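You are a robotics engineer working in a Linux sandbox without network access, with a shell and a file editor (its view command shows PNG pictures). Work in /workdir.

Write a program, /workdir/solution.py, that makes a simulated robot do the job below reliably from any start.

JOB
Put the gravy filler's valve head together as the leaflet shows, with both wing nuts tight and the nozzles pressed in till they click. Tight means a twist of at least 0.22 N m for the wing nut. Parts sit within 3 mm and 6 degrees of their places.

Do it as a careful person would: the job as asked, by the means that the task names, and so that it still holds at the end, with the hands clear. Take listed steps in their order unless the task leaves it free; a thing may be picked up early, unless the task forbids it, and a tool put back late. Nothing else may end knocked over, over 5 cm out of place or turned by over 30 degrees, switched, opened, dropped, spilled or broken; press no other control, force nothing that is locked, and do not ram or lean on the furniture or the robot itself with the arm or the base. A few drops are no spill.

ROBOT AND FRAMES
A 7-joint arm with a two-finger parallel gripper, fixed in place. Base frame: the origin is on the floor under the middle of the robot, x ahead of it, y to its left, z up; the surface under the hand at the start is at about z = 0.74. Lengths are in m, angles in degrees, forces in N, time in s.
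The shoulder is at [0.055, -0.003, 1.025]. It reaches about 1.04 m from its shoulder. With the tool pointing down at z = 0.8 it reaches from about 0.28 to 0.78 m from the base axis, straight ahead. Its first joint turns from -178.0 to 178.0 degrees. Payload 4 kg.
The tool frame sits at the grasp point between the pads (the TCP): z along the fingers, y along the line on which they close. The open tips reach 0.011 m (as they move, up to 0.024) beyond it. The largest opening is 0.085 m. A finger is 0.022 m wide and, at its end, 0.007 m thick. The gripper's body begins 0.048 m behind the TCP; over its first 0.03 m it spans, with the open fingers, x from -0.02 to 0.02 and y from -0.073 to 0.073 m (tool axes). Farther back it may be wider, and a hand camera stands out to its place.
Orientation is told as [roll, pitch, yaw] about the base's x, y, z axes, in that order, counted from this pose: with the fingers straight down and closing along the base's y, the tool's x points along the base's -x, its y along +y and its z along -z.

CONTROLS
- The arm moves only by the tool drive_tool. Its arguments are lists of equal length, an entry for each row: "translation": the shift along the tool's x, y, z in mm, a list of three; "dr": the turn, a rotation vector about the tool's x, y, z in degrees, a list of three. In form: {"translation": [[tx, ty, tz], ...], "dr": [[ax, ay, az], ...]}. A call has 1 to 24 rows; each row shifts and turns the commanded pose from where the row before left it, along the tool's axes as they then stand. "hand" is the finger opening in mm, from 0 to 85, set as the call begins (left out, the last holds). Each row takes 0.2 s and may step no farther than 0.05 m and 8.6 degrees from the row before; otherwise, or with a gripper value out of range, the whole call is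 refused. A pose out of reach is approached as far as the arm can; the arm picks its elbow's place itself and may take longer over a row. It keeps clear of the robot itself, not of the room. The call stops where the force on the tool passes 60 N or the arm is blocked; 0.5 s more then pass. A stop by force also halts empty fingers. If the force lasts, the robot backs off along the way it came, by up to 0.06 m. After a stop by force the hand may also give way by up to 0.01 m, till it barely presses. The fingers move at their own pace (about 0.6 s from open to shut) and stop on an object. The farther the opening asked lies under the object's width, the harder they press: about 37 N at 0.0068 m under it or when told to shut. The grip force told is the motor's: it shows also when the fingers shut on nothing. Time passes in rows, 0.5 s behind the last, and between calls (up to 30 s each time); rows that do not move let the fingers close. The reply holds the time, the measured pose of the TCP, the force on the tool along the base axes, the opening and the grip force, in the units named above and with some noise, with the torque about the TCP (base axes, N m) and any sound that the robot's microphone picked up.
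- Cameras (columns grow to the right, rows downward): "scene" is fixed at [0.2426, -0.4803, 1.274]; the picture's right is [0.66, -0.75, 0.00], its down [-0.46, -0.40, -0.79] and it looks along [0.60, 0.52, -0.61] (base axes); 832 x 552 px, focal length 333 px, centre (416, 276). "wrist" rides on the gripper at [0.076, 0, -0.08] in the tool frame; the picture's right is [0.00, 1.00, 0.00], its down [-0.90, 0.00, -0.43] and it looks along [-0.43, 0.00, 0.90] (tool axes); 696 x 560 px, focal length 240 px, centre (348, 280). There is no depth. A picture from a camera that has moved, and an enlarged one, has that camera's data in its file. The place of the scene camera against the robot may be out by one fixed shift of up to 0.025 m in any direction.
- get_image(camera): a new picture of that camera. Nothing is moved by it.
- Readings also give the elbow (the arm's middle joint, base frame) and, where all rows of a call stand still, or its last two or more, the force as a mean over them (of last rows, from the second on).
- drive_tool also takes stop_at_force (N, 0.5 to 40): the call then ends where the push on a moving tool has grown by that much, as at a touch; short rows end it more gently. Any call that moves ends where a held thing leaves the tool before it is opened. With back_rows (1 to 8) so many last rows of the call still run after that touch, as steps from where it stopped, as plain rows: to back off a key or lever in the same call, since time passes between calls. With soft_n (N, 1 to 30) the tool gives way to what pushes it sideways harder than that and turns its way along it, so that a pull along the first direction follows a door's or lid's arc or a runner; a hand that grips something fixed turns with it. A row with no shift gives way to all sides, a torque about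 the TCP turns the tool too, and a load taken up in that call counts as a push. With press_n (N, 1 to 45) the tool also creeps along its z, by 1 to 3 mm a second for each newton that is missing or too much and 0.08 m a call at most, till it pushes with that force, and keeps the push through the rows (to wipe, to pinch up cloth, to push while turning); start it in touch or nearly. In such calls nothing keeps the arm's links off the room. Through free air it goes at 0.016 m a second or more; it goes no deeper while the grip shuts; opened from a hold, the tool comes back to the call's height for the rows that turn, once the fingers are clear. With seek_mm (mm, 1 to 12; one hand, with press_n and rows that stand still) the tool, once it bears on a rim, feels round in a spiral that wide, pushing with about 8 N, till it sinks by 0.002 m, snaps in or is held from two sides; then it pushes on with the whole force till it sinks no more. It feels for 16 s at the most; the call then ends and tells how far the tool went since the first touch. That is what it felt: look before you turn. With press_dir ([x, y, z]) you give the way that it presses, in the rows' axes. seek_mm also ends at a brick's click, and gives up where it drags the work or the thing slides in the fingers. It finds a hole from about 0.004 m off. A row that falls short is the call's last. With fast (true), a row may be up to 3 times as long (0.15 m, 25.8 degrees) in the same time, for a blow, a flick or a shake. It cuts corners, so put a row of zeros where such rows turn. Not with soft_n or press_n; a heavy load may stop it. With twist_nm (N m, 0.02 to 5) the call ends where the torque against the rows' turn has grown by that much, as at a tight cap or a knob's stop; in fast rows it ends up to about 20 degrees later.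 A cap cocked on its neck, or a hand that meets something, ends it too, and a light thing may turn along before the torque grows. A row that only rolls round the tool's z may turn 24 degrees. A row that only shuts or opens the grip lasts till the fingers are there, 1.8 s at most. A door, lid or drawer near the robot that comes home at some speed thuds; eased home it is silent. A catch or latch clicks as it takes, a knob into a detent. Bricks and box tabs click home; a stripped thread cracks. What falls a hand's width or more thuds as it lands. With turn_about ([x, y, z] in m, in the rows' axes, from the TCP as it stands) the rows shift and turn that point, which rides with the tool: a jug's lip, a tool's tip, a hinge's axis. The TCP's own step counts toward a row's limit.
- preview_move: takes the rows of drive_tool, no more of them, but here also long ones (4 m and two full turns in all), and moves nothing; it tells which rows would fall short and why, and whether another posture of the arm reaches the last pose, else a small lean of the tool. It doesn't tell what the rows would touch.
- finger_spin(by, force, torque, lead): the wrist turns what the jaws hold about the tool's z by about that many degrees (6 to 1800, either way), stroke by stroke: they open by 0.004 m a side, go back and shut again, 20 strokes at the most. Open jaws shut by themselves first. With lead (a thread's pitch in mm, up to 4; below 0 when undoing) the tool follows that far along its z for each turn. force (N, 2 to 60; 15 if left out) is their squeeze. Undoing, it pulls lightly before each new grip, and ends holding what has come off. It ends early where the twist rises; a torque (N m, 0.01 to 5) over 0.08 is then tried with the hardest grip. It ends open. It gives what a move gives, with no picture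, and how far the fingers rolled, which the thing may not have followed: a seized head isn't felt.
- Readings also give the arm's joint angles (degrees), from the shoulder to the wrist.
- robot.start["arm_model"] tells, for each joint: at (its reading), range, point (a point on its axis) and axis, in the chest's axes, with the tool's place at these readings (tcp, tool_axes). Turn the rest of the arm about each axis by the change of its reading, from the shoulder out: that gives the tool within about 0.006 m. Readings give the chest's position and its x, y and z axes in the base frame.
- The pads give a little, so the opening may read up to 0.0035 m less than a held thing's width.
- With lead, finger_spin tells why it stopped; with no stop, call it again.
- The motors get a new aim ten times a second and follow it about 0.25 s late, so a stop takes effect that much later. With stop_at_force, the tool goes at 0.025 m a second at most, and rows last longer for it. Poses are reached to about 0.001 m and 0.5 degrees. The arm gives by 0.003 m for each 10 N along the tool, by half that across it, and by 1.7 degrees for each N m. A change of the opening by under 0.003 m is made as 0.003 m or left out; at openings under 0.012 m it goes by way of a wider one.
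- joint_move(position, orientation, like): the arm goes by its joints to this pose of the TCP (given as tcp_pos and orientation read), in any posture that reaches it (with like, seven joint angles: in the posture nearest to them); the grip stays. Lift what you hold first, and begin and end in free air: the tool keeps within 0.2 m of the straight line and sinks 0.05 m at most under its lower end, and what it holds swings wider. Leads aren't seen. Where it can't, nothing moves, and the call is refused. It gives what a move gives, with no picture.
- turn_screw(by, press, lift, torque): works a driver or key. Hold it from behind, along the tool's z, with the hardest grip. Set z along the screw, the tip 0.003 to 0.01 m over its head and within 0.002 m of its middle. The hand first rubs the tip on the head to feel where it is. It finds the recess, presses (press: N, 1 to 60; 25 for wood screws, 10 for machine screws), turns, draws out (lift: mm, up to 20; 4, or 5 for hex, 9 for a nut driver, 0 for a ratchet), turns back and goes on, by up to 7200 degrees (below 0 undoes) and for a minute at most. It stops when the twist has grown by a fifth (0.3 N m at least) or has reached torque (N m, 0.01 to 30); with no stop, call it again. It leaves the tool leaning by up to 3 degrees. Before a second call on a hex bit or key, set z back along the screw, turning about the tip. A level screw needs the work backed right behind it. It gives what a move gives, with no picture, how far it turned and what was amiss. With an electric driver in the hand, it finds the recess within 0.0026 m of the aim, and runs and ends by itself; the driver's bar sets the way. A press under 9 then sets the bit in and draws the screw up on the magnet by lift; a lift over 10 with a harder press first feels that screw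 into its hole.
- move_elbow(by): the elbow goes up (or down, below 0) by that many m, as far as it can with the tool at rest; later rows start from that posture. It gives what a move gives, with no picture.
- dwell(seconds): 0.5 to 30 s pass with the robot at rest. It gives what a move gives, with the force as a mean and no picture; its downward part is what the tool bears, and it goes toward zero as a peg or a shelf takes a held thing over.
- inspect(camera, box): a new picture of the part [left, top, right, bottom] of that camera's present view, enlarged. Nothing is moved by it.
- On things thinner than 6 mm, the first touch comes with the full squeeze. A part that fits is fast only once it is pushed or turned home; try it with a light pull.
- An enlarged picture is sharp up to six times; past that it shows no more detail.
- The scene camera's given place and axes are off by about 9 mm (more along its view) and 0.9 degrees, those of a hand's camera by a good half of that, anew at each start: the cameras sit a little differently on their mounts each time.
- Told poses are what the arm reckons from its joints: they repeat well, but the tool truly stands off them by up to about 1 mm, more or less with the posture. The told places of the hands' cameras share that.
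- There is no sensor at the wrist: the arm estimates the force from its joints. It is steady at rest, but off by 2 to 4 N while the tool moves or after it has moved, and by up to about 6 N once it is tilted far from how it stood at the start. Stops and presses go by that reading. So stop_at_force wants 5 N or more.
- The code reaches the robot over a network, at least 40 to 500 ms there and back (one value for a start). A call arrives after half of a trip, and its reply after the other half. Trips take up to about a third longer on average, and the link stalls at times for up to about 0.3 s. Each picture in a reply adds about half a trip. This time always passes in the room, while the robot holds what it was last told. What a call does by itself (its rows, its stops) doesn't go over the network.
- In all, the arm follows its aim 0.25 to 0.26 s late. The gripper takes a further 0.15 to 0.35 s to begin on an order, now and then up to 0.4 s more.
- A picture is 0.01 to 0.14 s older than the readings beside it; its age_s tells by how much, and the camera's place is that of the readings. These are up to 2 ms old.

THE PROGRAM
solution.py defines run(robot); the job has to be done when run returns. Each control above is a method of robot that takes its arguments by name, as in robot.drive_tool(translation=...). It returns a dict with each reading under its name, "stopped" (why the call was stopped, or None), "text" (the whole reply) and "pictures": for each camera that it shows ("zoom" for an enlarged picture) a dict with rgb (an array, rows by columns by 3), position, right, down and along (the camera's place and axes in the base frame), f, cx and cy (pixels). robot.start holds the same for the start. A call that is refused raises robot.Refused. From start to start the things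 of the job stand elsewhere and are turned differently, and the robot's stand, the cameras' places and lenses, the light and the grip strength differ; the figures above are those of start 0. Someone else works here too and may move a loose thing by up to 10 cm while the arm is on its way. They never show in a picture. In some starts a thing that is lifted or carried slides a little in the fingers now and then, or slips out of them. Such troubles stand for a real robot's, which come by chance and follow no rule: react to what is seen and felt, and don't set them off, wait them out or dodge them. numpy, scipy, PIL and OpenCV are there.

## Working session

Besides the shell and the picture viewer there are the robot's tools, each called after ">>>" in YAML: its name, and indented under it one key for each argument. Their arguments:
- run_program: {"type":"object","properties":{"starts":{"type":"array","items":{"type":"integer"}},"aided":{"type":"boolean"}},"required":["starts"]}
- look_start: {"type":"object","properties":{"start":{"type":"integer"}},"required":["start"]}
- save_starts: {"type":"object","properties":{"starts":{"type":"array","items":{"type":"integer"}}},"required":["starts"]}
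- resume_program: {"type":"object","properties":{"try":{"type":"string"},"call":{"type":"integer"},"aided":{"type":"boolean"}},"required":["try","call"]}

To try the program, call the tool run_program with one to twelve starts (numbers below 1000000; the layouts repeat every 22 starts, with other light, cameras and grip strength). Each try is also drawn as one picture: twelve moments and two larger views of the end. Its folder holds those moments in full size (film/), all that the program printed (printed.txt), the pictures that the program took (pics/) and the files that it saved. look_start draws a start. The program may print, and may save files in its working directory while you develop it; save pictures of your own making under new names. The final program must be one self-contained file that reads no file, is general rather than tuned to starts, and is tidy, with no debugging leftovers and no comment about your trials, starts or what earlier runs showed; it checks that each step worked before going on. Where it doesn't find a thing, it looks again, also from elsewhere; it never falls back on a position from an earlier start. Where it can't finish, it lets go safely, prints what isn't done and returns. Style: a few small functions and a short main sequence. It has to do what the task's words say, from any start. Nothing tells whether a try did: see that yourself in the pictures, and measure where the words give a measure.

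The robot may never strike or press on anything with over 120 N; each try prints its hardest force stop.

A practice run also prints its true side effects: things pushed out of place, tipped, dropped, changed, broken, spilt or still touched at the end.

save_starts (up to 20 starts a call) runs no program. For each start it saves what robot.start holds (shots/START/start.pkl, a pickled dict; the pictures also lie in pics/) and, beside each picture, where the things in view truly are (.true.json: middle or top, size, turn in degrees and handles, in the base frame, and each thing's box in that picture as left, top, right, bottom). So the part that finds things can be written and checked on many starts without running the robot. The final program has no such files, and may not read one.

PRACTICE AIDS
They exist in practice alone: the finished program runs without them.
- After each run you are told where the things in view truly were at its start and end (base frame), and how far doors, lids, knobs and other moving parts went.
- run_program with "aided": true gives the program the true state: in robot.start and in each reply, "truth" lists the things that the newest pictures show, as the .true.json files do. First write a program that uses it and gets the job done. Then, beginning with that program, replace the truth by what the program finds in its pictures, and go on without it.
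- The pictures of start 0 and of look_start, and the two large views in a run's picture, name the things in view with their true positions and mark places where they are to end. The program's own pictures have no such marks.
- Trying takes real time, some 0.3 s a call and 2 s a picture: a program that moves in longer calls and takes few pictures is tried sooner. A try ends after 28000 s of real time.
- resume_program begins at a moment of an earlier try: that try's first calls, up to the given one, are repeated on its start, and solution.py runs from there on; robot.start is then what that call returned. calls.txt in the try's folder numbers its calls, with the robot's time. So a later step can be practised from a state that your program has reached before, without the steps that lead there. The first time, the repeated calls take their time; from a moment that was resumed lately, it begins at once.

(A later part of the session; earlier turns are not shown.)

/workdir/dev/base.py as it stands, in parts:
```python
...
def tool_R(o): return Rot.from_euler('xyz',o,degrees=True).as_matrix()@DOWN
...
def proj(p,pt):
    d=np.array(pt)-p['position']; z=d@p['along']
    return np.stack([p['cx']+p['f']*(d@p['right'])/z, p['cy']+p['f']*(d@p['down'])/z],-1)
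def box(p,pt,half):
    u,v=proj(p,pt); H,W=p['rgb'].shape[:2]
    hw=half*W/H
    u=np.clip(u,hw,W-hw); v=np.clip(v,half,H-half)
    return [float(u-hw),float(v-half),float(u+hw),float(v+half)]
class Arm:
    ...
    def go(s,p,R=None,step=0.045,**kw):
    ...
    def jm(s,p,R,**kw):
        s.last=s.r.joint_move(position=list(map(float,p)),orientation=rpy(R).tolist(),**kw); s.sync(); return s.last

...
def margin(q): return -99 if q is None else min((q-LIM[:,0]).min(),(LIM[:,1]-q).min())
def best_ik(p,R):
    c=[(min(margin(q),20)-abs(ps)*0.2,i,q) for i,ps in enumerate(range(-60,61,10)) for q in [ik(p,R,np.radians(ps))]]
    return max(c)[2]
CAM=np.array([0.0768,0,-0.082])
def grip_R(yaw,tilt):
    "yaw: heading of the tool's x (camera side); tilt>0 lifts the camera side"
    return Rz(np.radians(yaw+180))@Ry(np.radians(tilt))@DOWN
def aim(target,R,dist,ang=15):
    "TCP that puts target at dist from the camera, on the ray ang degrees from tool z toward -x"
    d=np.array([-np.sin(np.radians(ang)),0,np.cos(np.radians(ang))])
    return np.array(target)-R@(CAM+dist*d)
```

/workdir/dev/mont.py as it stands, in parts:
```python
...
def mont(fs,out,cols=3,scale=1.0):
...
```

View /workdir/pics/m1.png

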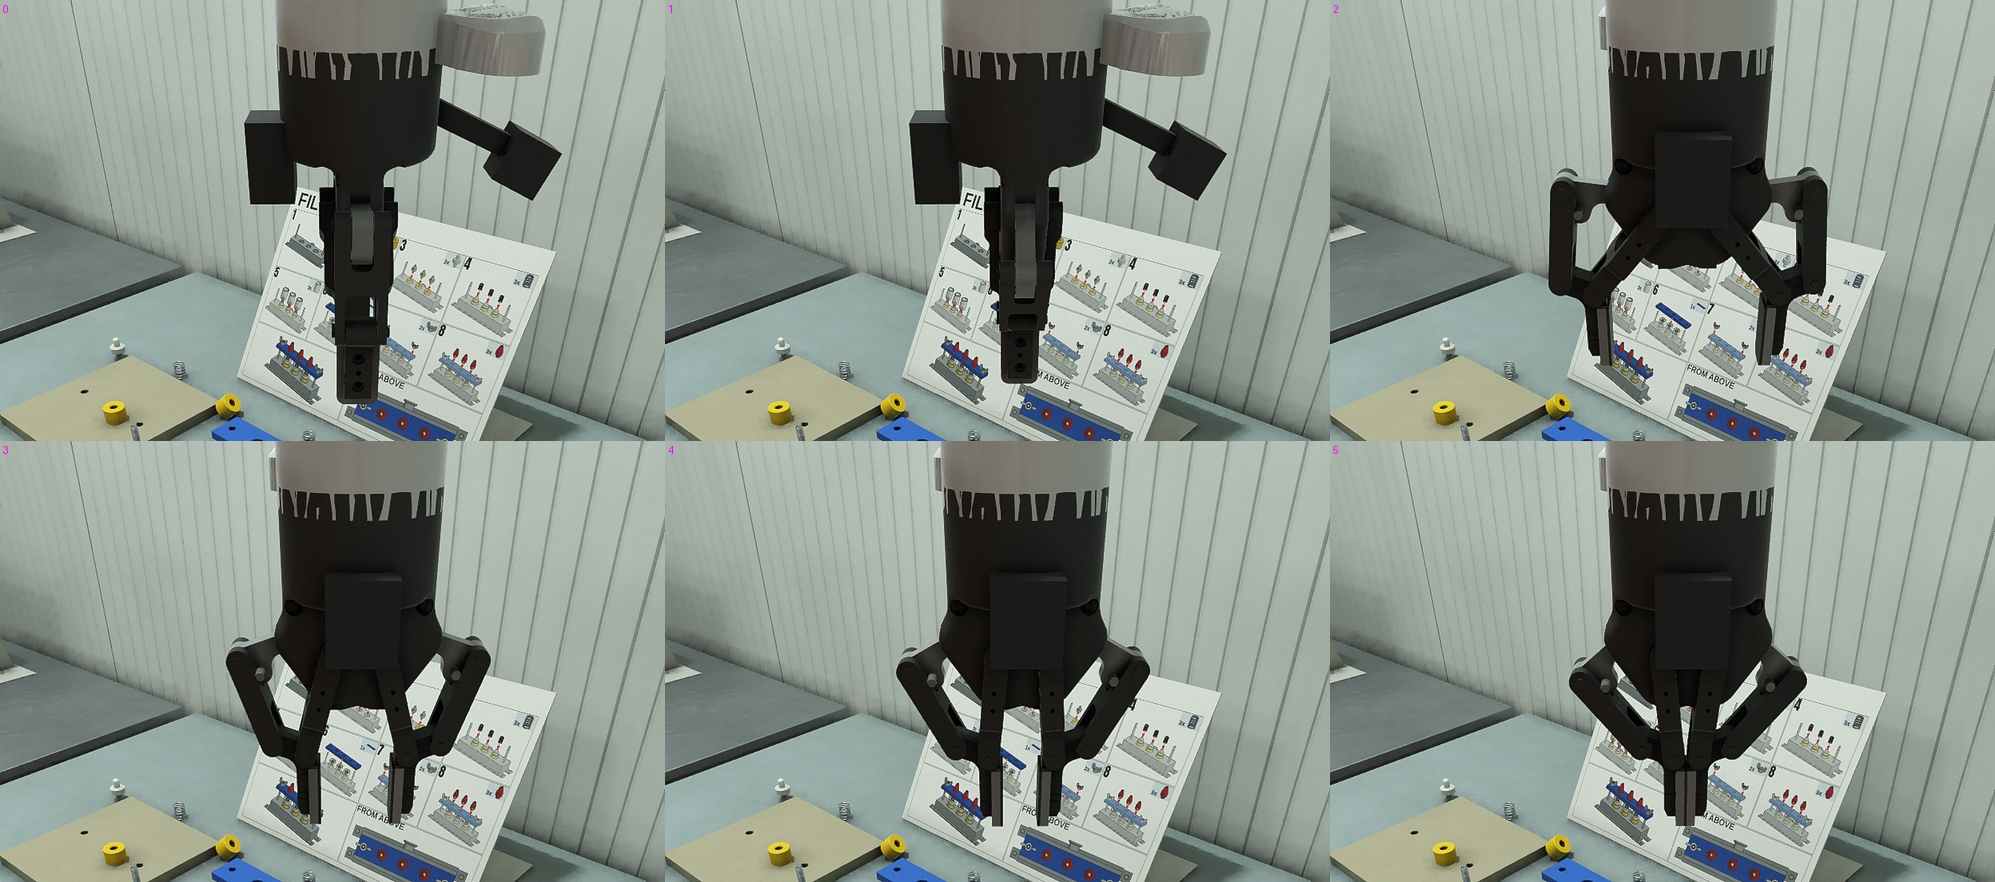

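View /workdir/pics/m2.png

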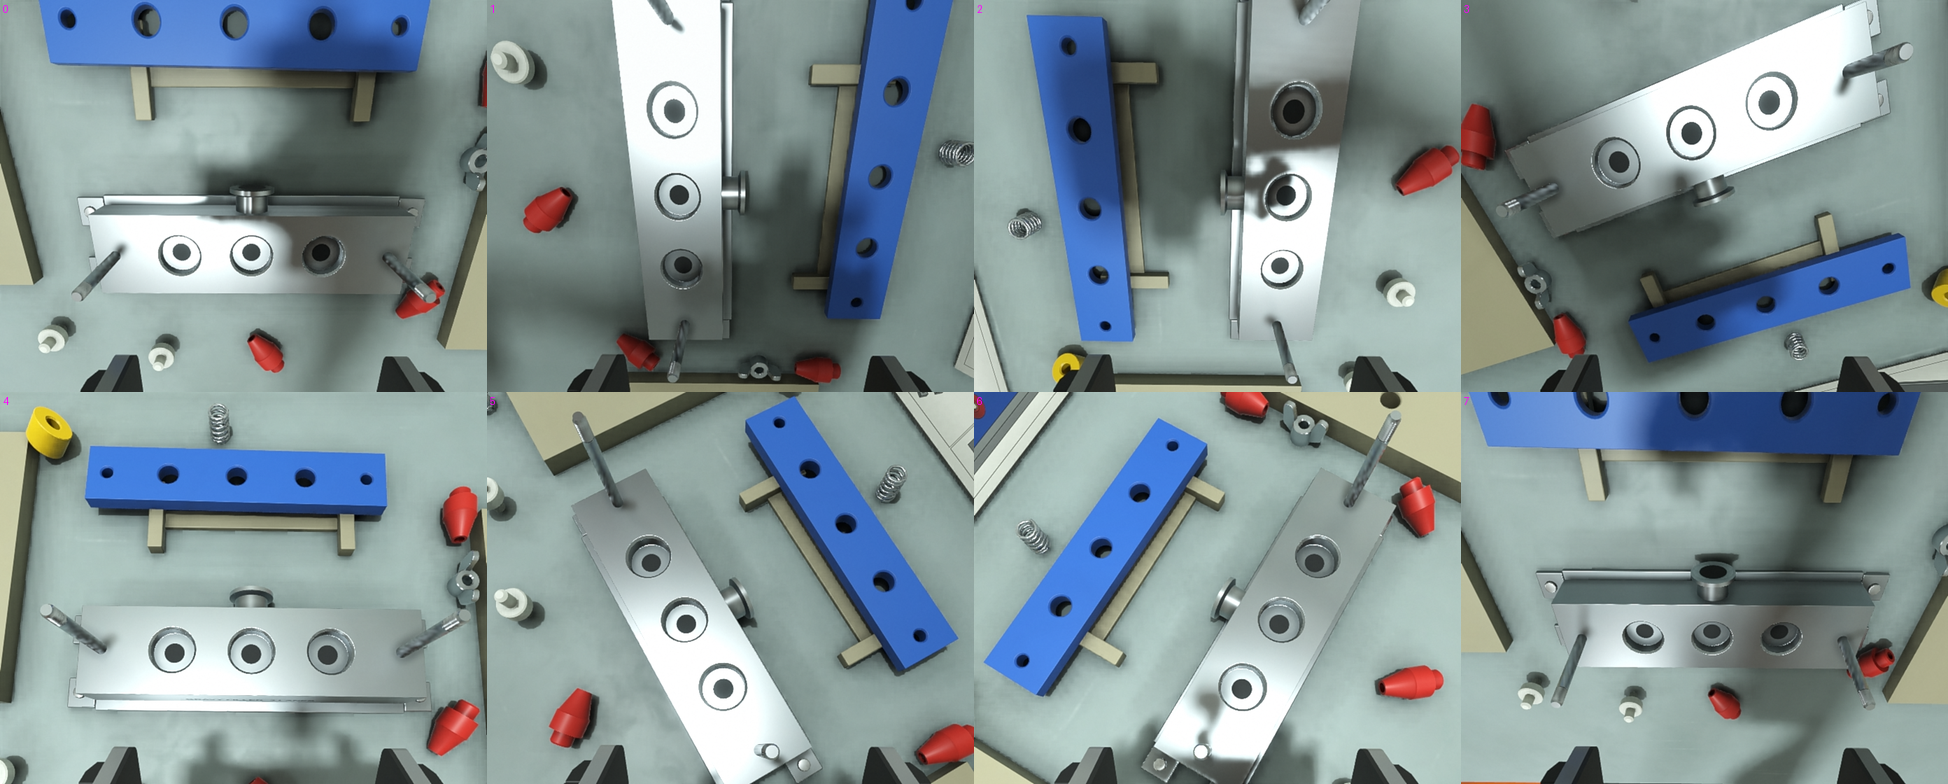

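View /workdir/pics/m3.png

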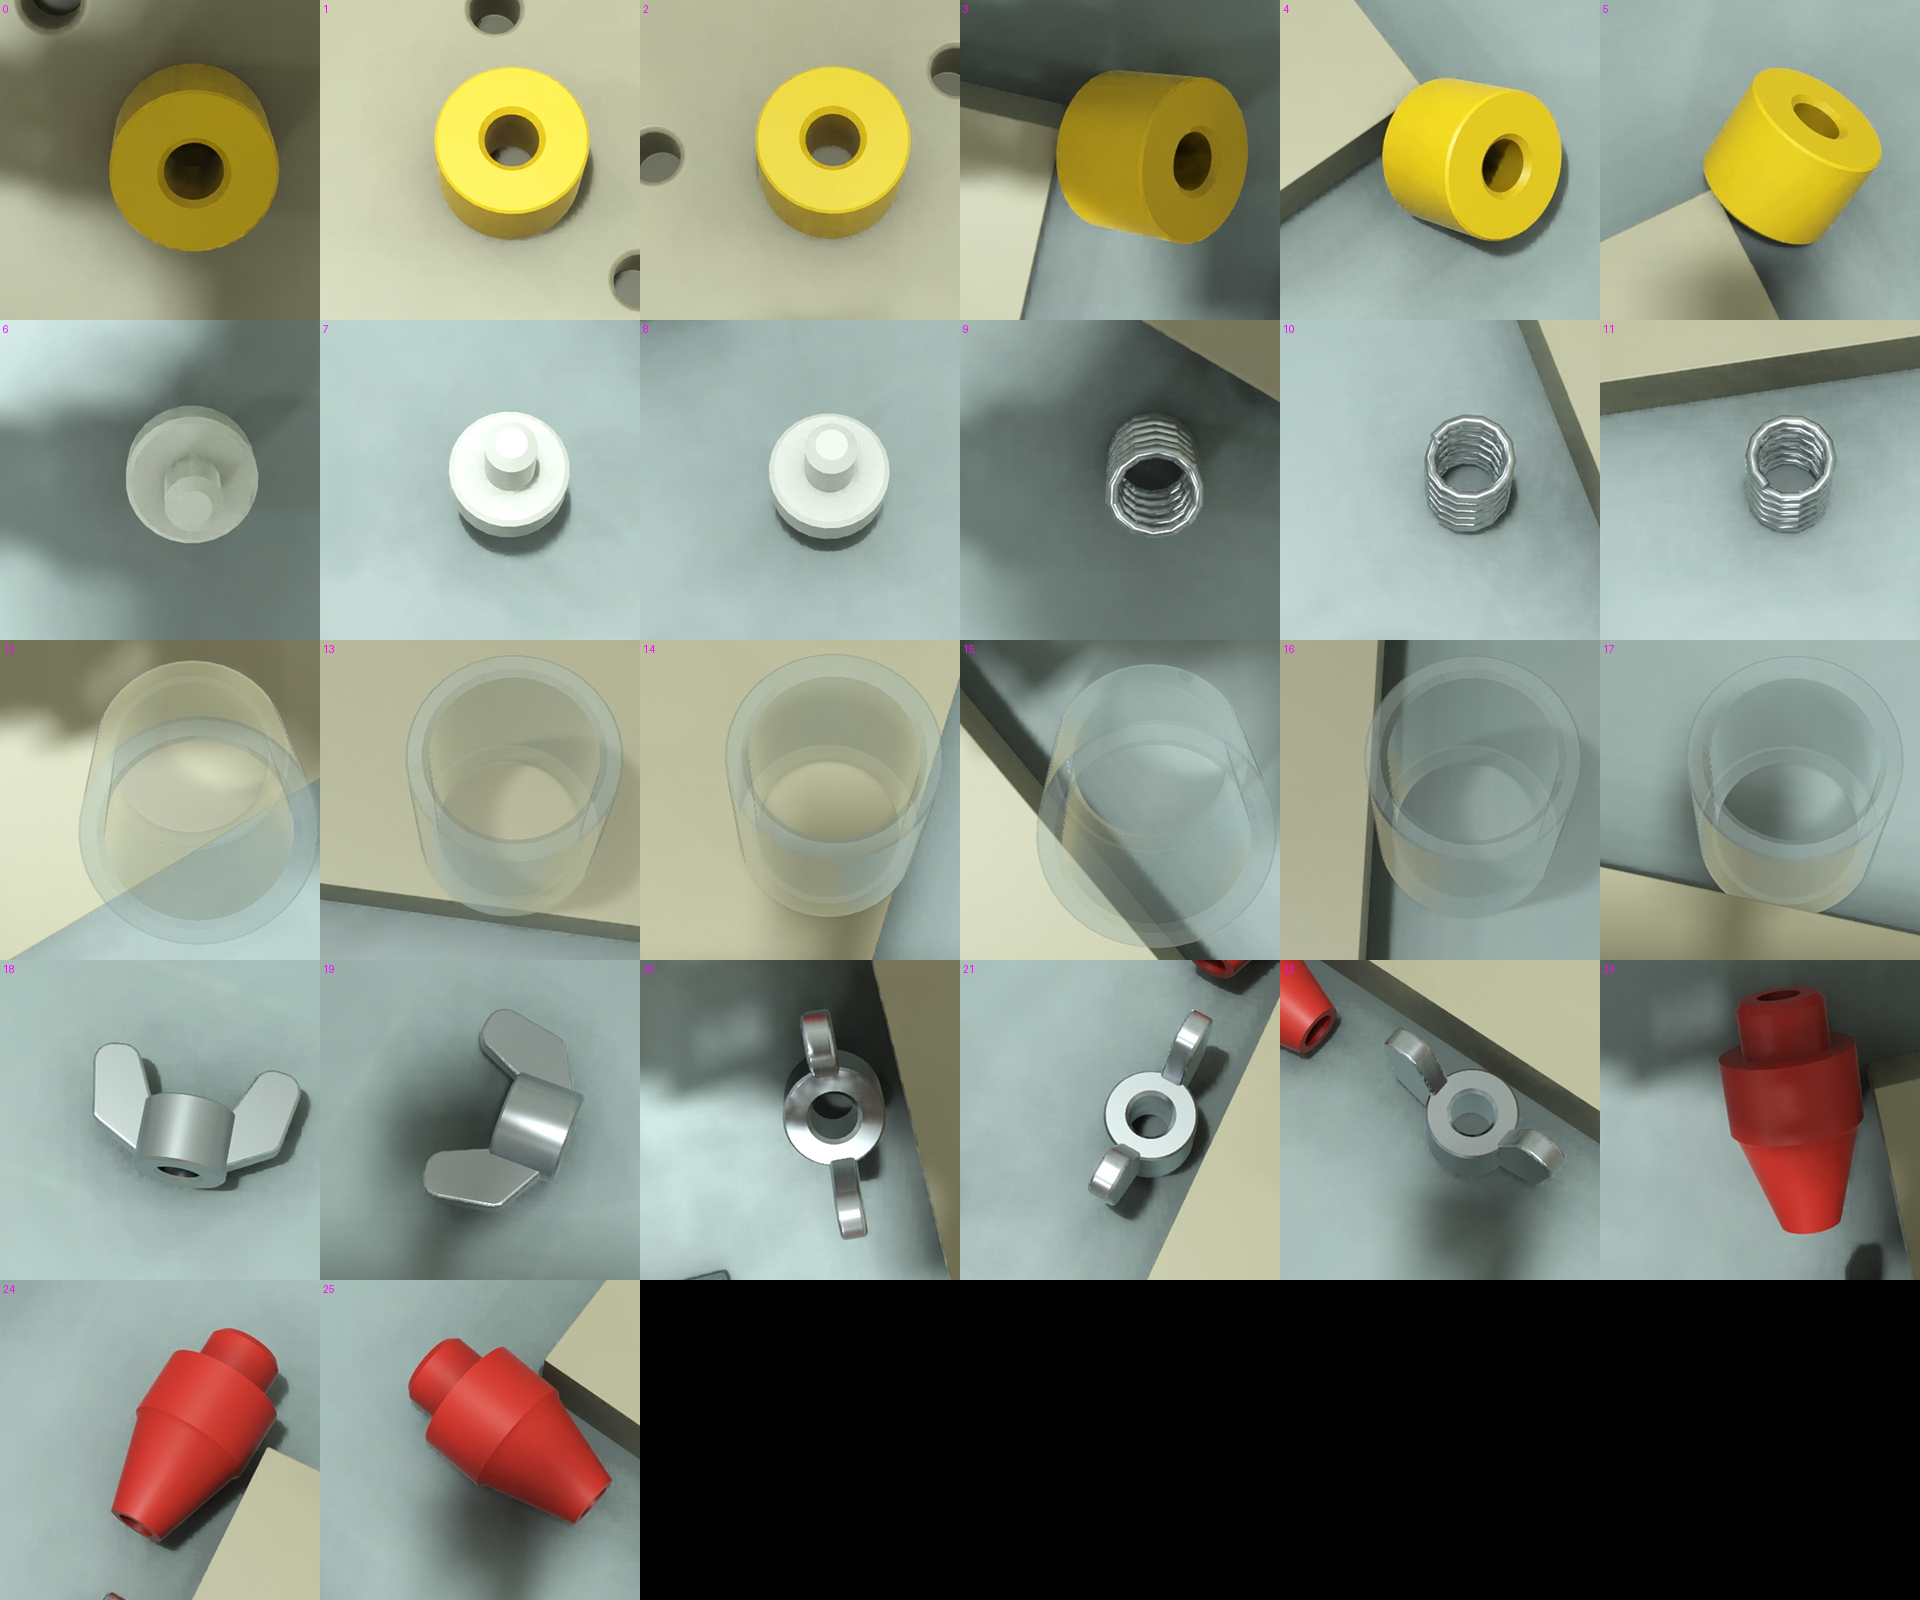

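```bash
cd /workdir; cat > solution.py <<'E'
import sys; sys.path.insert(0,'/workdir/dev')
from base import *
def run(robot):
    t0=time.time()
    a=Arm(robot); sc=robot.start['pictures']['scene']; log=[]
    truth=robot.start['truth']; 
    def goto(p,R):
        q=best_ik(p,R)
        if margin(q)<3: return False
        try: a.jm(p,R,like=q.tolist())
        except robot.Refused as e: print(e); return False
        return True
    def shot(tag,pt,half):
        r0=a.go(a.p)
        R=tool_R(r0['orientation']); p=np.array(r0['tcp_pos'])
        cam=dict(position=p+R@CAM,right=R[:,1],down=R@[-.9026,0,-.4305],along=R@[-.4305,0,.9026],f=240,cx=348,cy=280,rgb=np.zeros((560,696,3)))
        r=robot.inspect(camera='wrist',box=box(cam,pt,half))
        log.append((tag,{k:v for k,v in r0.items() if k!='pictures'},r['pictures']['zoom'],r.get('truth')))
    things=truth if isinstance(truth,list) else truth['things']
    B=np.array([t['centre'] for t in things if t['name']=='head cover'][0])+[-0.10,0,0.02]
    for yaw,tilt in ((0,20),(90,0),(-90,0),(60,35),(-60,35)):
        R=grip_R(yaw,tilt)
        if goto(aim(B,R,0.28,10),R): shot('body',B,130)
    for t in things:
        if t['tilt']<5 and t['name']!='poppet' or t['name'] in('nozzle','head cover'): continue
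        if t['name']=='poppet' and t['tilt']<5 and t['centre'][0]>0.5: continue
        c=np.array(t['centre']); az=np.degrees(np.arctan2(c[1],c[0]))
        for yaw,tilt in ((az,15),(az+35,40),(az-35,40),(az,75)):
            if tilt==75 and t['centre'][0]<0.45: continue
            R=grip_R(yaw,tilt); p=aim(c,R,0.2 if tilt<20 else 0.22,22)
            if tilt==75: p=aim(c,R,0.25,22)
            if p[2]<0.85: continue
            a.go(a.p+[0,0,max(0,0.93-a.p[2])])
            if goto(p+[0,0,0.06],R): a.go(p); shot(t['name'],c,47)
    pickle.dump(log,open('log.pkl','wb')); print(time.time()-t0)
E
```

```text
(no output)
```

>>> run_program:
  starts: [7,21,4,9]
  aided: true

```text
start 7: the program ran to its end; ended at 198 s after 81 calls; force stops 0; side effects: none; picture: runs/007_start7/film.png
truly, at the start (base frame, m): valve seat middle [0.578, 0.455, 0.751], turned -178.0 degrees; valve seat middle [0.566, 0.201, 0.755], turned 64.0 degrees; valve seat middle [0.446, 0.436, 0.751], turned 23.0 degrees; poppet middle [0.596, 0.173, 0.752], turned -113.0 degrees; poppet middle [0.413, 0.149, 0.759], turned 112.0 degrees; poppet middle [0.456, 0.181, 0.752], turned -69.0 degrees; spring middle [0.641, 0.312, 0.771], turned 34.0 degrees; spring middle [0.804, 0.257, 0.753], turned 78.0 degrees; spring middle [0.643, 0.424, 0.771], turned 63.0 degrees; sight tube middle [0.54, -0.157, 0.76], turned 131.0 degrees; sight tube middle [0.617, -0.259, 0.783], turned -3.0 degrees; sight tube middle [0.476, -0.404, 0.765], turned 26.0 degrees; head cover middle [0.665, -0.017, 0.758], turned -104.0 degrees; wing nut middle [0.505, -0.284, 0.753], turned 135.0 degrees; wing nut middle [0.738, -0.176, 0.752], turned 136.0 degrees; nozzle middle [0.792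, -0.301, 0.752], turned -170.0 degrees
truly, at the end (base frame, m): valve seat middle [0.578, 0.455, 0.751], turned -178.0 degrees; valve seat middle [0.566, 0.201, 0.755], turned 64.0 degrees; valve seat middle [0.446, 0.436, 0.751], turned 23.0 degrees; poppet middle [0.596, 0.173, 0.752], turned -113.0 degrees; poppet middle [0.413, 0.149, 0.759], turned 112.0 degrees; poppet middle [0.456, 0.181, 0.752], turned -69.0 degrees; spring middle [0.641, 0.312, 0.771], turned 34.0 degrees; spring middle [0.804, 0.257, 0.753], turned 78.0 degrees; spring middle [0.643, 0.424, 0.771], turned 63.0 degrees; sight tube middle [0.54, -0.157, 0.76], turned 131.0 degrees; sight tube middle [0.617, -0.259, 0.783], turned -3.0 degrees; sight tube middle [0.476, -0.404, 0.765], turned 26.0 degrees; head cover middle [0.665, -0.017, 0.758], turned -104.0 degrees; wing nut middle [0.505, -0.284, 0.753], turned 135.0 degrees; wing nut middle [0.738, -0.176, 0.752], turned 136.0 degrees; nozzle middle [0.792, -0.301, 0.752], turned -170.0 degrees
163.51168513298035

start 21: the program ran to its end; ended at 165 s after 65 calls; force stops 0; side effects: none; picture: runs/007_start21/film.png
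truly, at the start (base frame, m): valve seat middle [0.776, 0.352, 0.751], turned 161.0 degrees; valve seat middle [0.528, 0.205, 0.757], turned 177.0 degrees; valve seat middle [0.473, 0.319, 0.751], turned 118.0 degrees; poppet middle [0.484, 0.523, 0.759], turned -50.0 degrees; poppet middle [0.757, 0.082, 0.759], turned -173.0 degrees; poppet middle [0.477, 0.215, 0.759], turned 130.0 degrees; spring middle [0.796, 0.414, 0.753], turned 23.0 degrees; spring middle [0.67, 0.44, 0.771], turned 102.0 degrees; spring middle [0.487, 0.386, 0.753], turned 42.0 degrees; sight tube middle [0.548, -0.255, 0.783], turned 88.0 degrees; sight tube middle [0.474, -0.274, 0.765], turned -83.0 degrees; sight tube middle [0.551, -0.395, 0.765], turned -116.0 degrees; head cover middle [0.67, 0.068, 0.758], turned -99.0 degrees; wing nut middle [0.656, -0.385, 0.749], turned -122.0 degrees; wing nut middle [0.484, -0.098, 0.752], turned 85.0 degrees; nozzle middle [0.836, -0.263, 0.752], turned 73.0 degrees
truly, at the end (base frame, m): valve seat middle [0.776, 0.352, 0.751], turned 161.0 degrees; valve seat middle [0.528, 0.205, 0.757], turned 177.0 degrees; valve seat middle [0.473, 0.319, 0.751], turned 118.0 degrees; poppet middle [0.484, 0.523, 0.759], turned -50.0 degrees; poppet middle [0.757, 0.082, 0.759], turned -173.0 degrees; poppet middle [0.477, 0.215, 0.759], turned 130.0 degrees; spring middle [0.796, 0.414, 0.753], turned 23.0 degrees; spring middle [0.67, 0.44, 0.771], turned 102.0 degrees; spring middle [0.487, 0.386, 0.753], turned 42.0 degrees; sight tube middle [0.548, -0.255, 0.783], turned 88.0 degrees; sight tube middle [0.474, -0.274, 0.765], turned -83.0 degrees; sight tube middle [0.551, -0.395, 0.765], turned -116.0 degrees; head cover middle [0.67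, 0.068, 0.758], turned -99.0 degrees; wing nut middle [0.656, -0.385, 0.749], turned -122.0 degrees; wing nut middle [0.484, -0.098, 0.752], turned 85.0 degrees; nozzle middle [0.836, -0.263, 0.752], turned 73.0 degrees
131.27003741264343

start 4: the program ran to its end; ended at 167 s after 60 calls; force stops 0; side effects: none; picture: runs/007_start4/film.png
truly, at the start (base frame, m): valve seat middle [0.696, 0.442, 0.769], turned -118.0 degrees; valve seat middle [0.635, 0.146, 0.755], turned -86.0 degrees; valve seat middle [0.486, 0.025, 0.751], turned 151.0 degrees; poppet middle [0.445, 0.273, 0.759], turned -79.0 degrees; poppet middle [0.676, 0.204, 0.759], turned -108.0 degrees; poppet middle [0.835, 0.348, 0.759], turned -51.0 degrees; spring middle [0.592, 0.497, 0.753], turned -122.0 degrees; spring middle [0.469, 0.244, 0.749], turned -86.0 degrees; spring middle [0.747, 0.063, 0.753], turned -128.0 degrees; sight tube middle [0.568, -0.391, 0.765], turned 19.0 degrees; sight tube middle [0.772, -0.258, 0.765], turned 75.0 degrees; sight tube middle [0.65, -0.42, 0.76], turned 7.0 degrees; head cover middle [0.676, 0.029, 0.758], turned -89.0 degrees; wing nut middle [0.565, -0.112, 0.749], turned 12.0 degrees; wing nut middle [0.755, -0.369, 0.749], turned -150.0 degrees; nozzle middle [0.426, -0.038, 0.752], turned -2.0 degrees
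truly, at the end (base frame, m): valve seat middle [0.635, 0.146, 0.755], turned -86.0 degrees; valve seat middle [0.486, 0.025, 0.751], turned 151.0 degrees; poppet middle [0.445, 0.273, 0.759], turned -79.0 degrees; spring middle [0.592, 0.497, 0.753], turned -122.0 degrees; spring middle [0.469, 0.244, 0.749], turned -86.0 degrees; sight tube middle [0.568, -0.391, 0.765], turned 19.0 degrees; sight tube middle [0.772, -0.258, 0.765], turned 75.0 degrees; sight tube middle [0.65, -0.42, 0.76], turned 7.0 degrees; head cover middle [0.676, 0.029, 0.758], turned -89.0 degrees; wing nut middle [0.565, -0.112, 0.749], turned 12.0 degrees; wing nut middle [0.755, -0.369, 0.749], turned -150.0 degrees; nozzle middle [0.426, -0.038, 0.752], turned -2.0 degrees; nozzle middle [0.454, -0.272, 0.752], turned 61.0 degrees; nozzle middle [0.436, -0.161, 0.752], turned -136.0 degrees; drying board middle [0.63, -0.25, 0.749], turned -90.0 degrees; cover rest middle [0.676, 0.029, 0.746], turned -89.0 degrees
134.79559659957886

start 9: the program ran to its end; ended at 246 s after 100 calls; force stops 0; side effects: none; picture: runs/007_start9/film.png
truly, at the start (base frame, m): valve seat middle [0.721, 0.104, 0.751], turned -140.0 degrees; valve seat middle [0.479, 0.222, 0.755], turned 89.0 degrees; valve seat middle [0.492, 0.339, 0.755], turned 83.0 degrees; poppet middle [0.688, 0.095, 0.759], turned -51.0 degrees; poppet middle [0.895, 0.223, 0.759], turned 130.0 degrees; poppet middle [0.618, 0.426, 0.752], turned 144.0 degrees; spring middle [0.697, 0.397, 0.753], turned -165.0 degrees; spring middle [0.669, 0.349, 0.771], turned -99.0 degrees; spring middle [0.526, 0.132, 0.753], turned 34.0 degrees; sight tube middle [0.672, -0.084, 0.76], turned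 113.0 degrees; sight tube middle [0.737, -0.489, 0.765], turned -32.0 degrees; sight tube middle [0.47, -0.444, 0.76], turned -75.0 degrees; head cover middle [0.737, -0.067, 0.758], turned -84.0 degrees; wing nut middle [0.527, -0.331, 0.767], turned 170.0 degrees; wing nut middle [0.662, -0.193, 0.749], turned -156.0 degrees; nozzle middle [0.41, -0.106, 0.752], turned 22.0 degrees
truly, at the end (base frame, m): valve seat middle [0.721, 0.104, 0.751], turned -140.0 degrees; valve seat middle [0.479, 0.222, 0.755], turned 89.0 degrees; valve seat middle [0.492, 0.339, 0.755], turned 83.0 degrees; poppet middle [0.688, 0.095, 0.759], turned -51.0 degrees; poppet middle [0.895, 0.223, 0.759], turned 130.0 degrees; poppet middle [0.618, 0.426, 0.752], turned 144.0 degrees; spring middle [0.697, 0.397, 0.753], turned -165.0 degrees; spring middle [0.669, 0.349, 0.771], turned -99.0 degrees; spring middle [0.526, 0.132, 0.753], turned 34.0 degrees; sight tube middle [0.672, -0.084, 0.76], turned 113.0 degrees; sight tube middle [0.737, -0.489, 0.765], turned -32.0 degrees; sight tube middle [0.47, -0.444, 0.76], turned -75.0 degrees; head cover middle [0.737, -0.067, 0.758], turned -84.0 degrees; wing nut middle [0.527, -0.331, 0.767], turned 170.0 degrees; wing nut middle [0.662, -0.193, 0.749], turned -156.0 degrees; nozzle middle [0.41, -0.106, 0.752], turned 22.0 degrees
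202.87586069107056
```

```bash
ls /workdir/runs
```

```text
003_start0
004_start0
005_start0
006_start0
007_start21
007_start4
007_start7
007_start9
```

```bash
cd /workdir; python3 - <<'E'
import sys; sys.path.insert(0,'/workdir/dev')
from base import *; from mont import mont
ims=[]
for s in (7,21,4,9):
    L=pickle.load(open(f'runs/007_start{s}/log.pkl','rb'))
    print(s,len(ims),[(i,l[0][:3]) for i,l in enumerate(L) if l[0]!='body'])
    ims+=[l[2]['rgb'][60:500,128:568].copy() for l in L if l[0]!='body']
mont(ims,'pics/m3.png',9,0.5)
E
```

```text
7 0 [(5, 'val'), (6, 'val'), (7, 'val'), (8, 'pop'), (9, 'pop'), (10, 'pop'), (11, 'pop'), (12, 'sig'), (13, 'sig'), (14, 'sig'), (15, 'win'), (16, 'win'), (17, 'win')]
21 13 [(5, 'val'), (6, 'val'), (7, 'val'), (8, 'val'), (9, 'pop'), (10, 'pop'), (11, 'pop'), (12, 'pop'), (13, 'pop'), (14, 'pop')]
4 23 [(5, 'val'), (6, 'val'), (7, 'val'), (8, 'pop'), (9, 'pop'), (10, 'pop'), (11, 'sig'), (12, 'sig'), (13, 'sig')]
9 32 [(5, 'val'), (6, 'val'), (7, 'val'), (8, 'val'), (9, 'val'), (10, 'val'), (11, 'val'), (12, 'pop'), (13, 'sig'), (14, 'sig'), (15, 'sig'), (16, 'sig'), (17, 'sig'), (18, 'sig'), (19, 'win'), (20, 'win'), (21, 'win')]
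```

View /workdir/pics/m3.png

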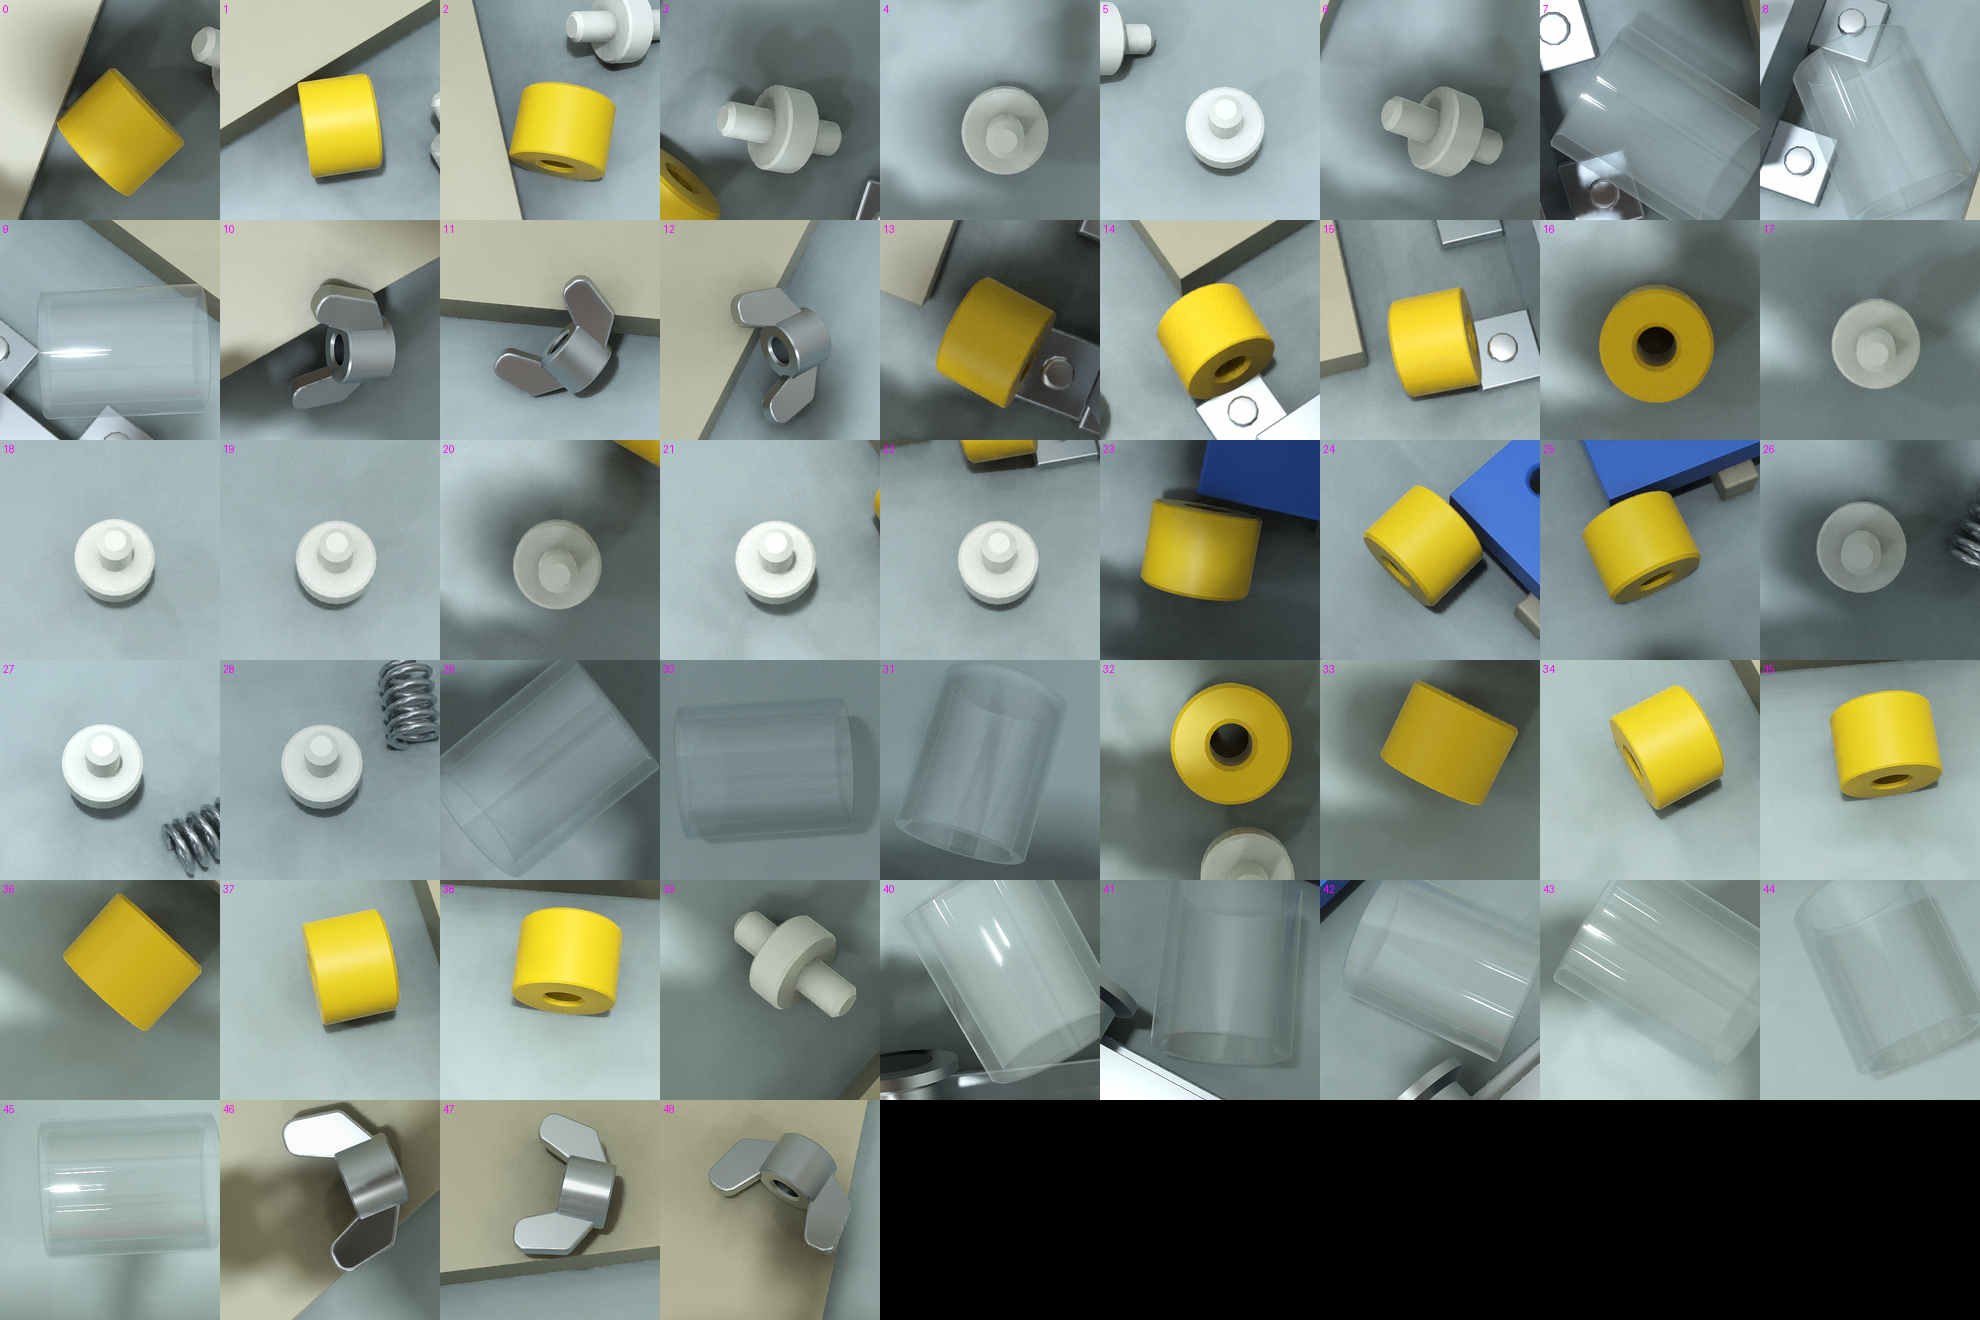

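```bash
cd /workdir; python3 - <<'E'
import sys; sys.path.insert(0,'/workdir/dev')
from base import *; from mont import mont
import cv2
np.set_printoptions(precision=2,suppress=True,linewidth=200)
for d in ('006_start0','007_start7','007_start9','007_start21'):
    L=pickle.load(open(f'runs/{d}/log.pkl','rb'))
    o=[]
    for tag,r,p,_ in L:
        if tag=='hand': continue
        R=tool_R(r['orientation']); C=np.c_[p['right'],p['down'],p['along']]
        o.append(np.r_[R.T@(p['position']-r['tcp_pos'])*1000,Rot.from_matrix(R.T@C).as_euler('zyx',degrees=True)])
    o=np.array(o); print(d,o.mean(0),o.std(0))
# rectify hand pictures to planes through the TCP
L=pickle.load(open('runs/006_start0/log.pkl','rb'))
ims=[]
for i,(ax,off) in ((0,(0,0)),(1,(0,0)),(2,(1,0)),(3,(1,0)),(4,(1,0)),(5,(1,0))):
    _,r,p,_=L[i]; R=tool_R(r['orientation'])
    a,z=np.meshgrid(np.arange(-110,110,1/3),np.arange(-190,50,1/3))
    P=np.zeros(a.shape+(3,)); P[...,ax]=a; P[...,2]=z
    uv=proj(p,P/1000@R.T+r['tcp_pos']).astype(np.float32)
    im=cv2.remap(p['rgb'],uv[...,0],uv[...,1],cv2.INTER_CUBIC)
    im=(255*(im/255)**0.55).astype(np.uint8)
    for g in range(-100,110,20):
        cv2.line(im,((g+110)*3,0),((g+110)*3,720),(0,200,255),1); cv2.putText(im,str(g),((g+110)*3,715),0,0.4,(255,0,0))
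    for g in range(-180,50,20):
        cv2.line(im,(0,(g+190)*3),(660,(g+190)*3),(0,200,255),1); cv2.putText(im,str(g),(0,(g+190)*3),0,0.4,(255,0,0))
    ims.append(im)
mont(ims,'pics/m1.png',3,1)
E
```

```text
006_start0 [ 76.7    0.   -80.61  90.01 -25.54   0.04] [0.2  0.27 0.18 0.04 0.05 0.06]
007_start7 [ 77.13  -0.17 -81.82  90.01 -25.5   -0.03] [0.24 0.17 0.16 0.03 0.02 0.03]
007_start9 [ 77.31   0.05 -81.79  90.05 -25.47   0.08] [0.21 0.26 0.23 0.03 0.08 0.04]
007_start21 [ 76.92  -0.15 -81.98  89.91 -25.49  -0.06] [0.16 0.25 0.24 0.03 0.05 0.05]
```

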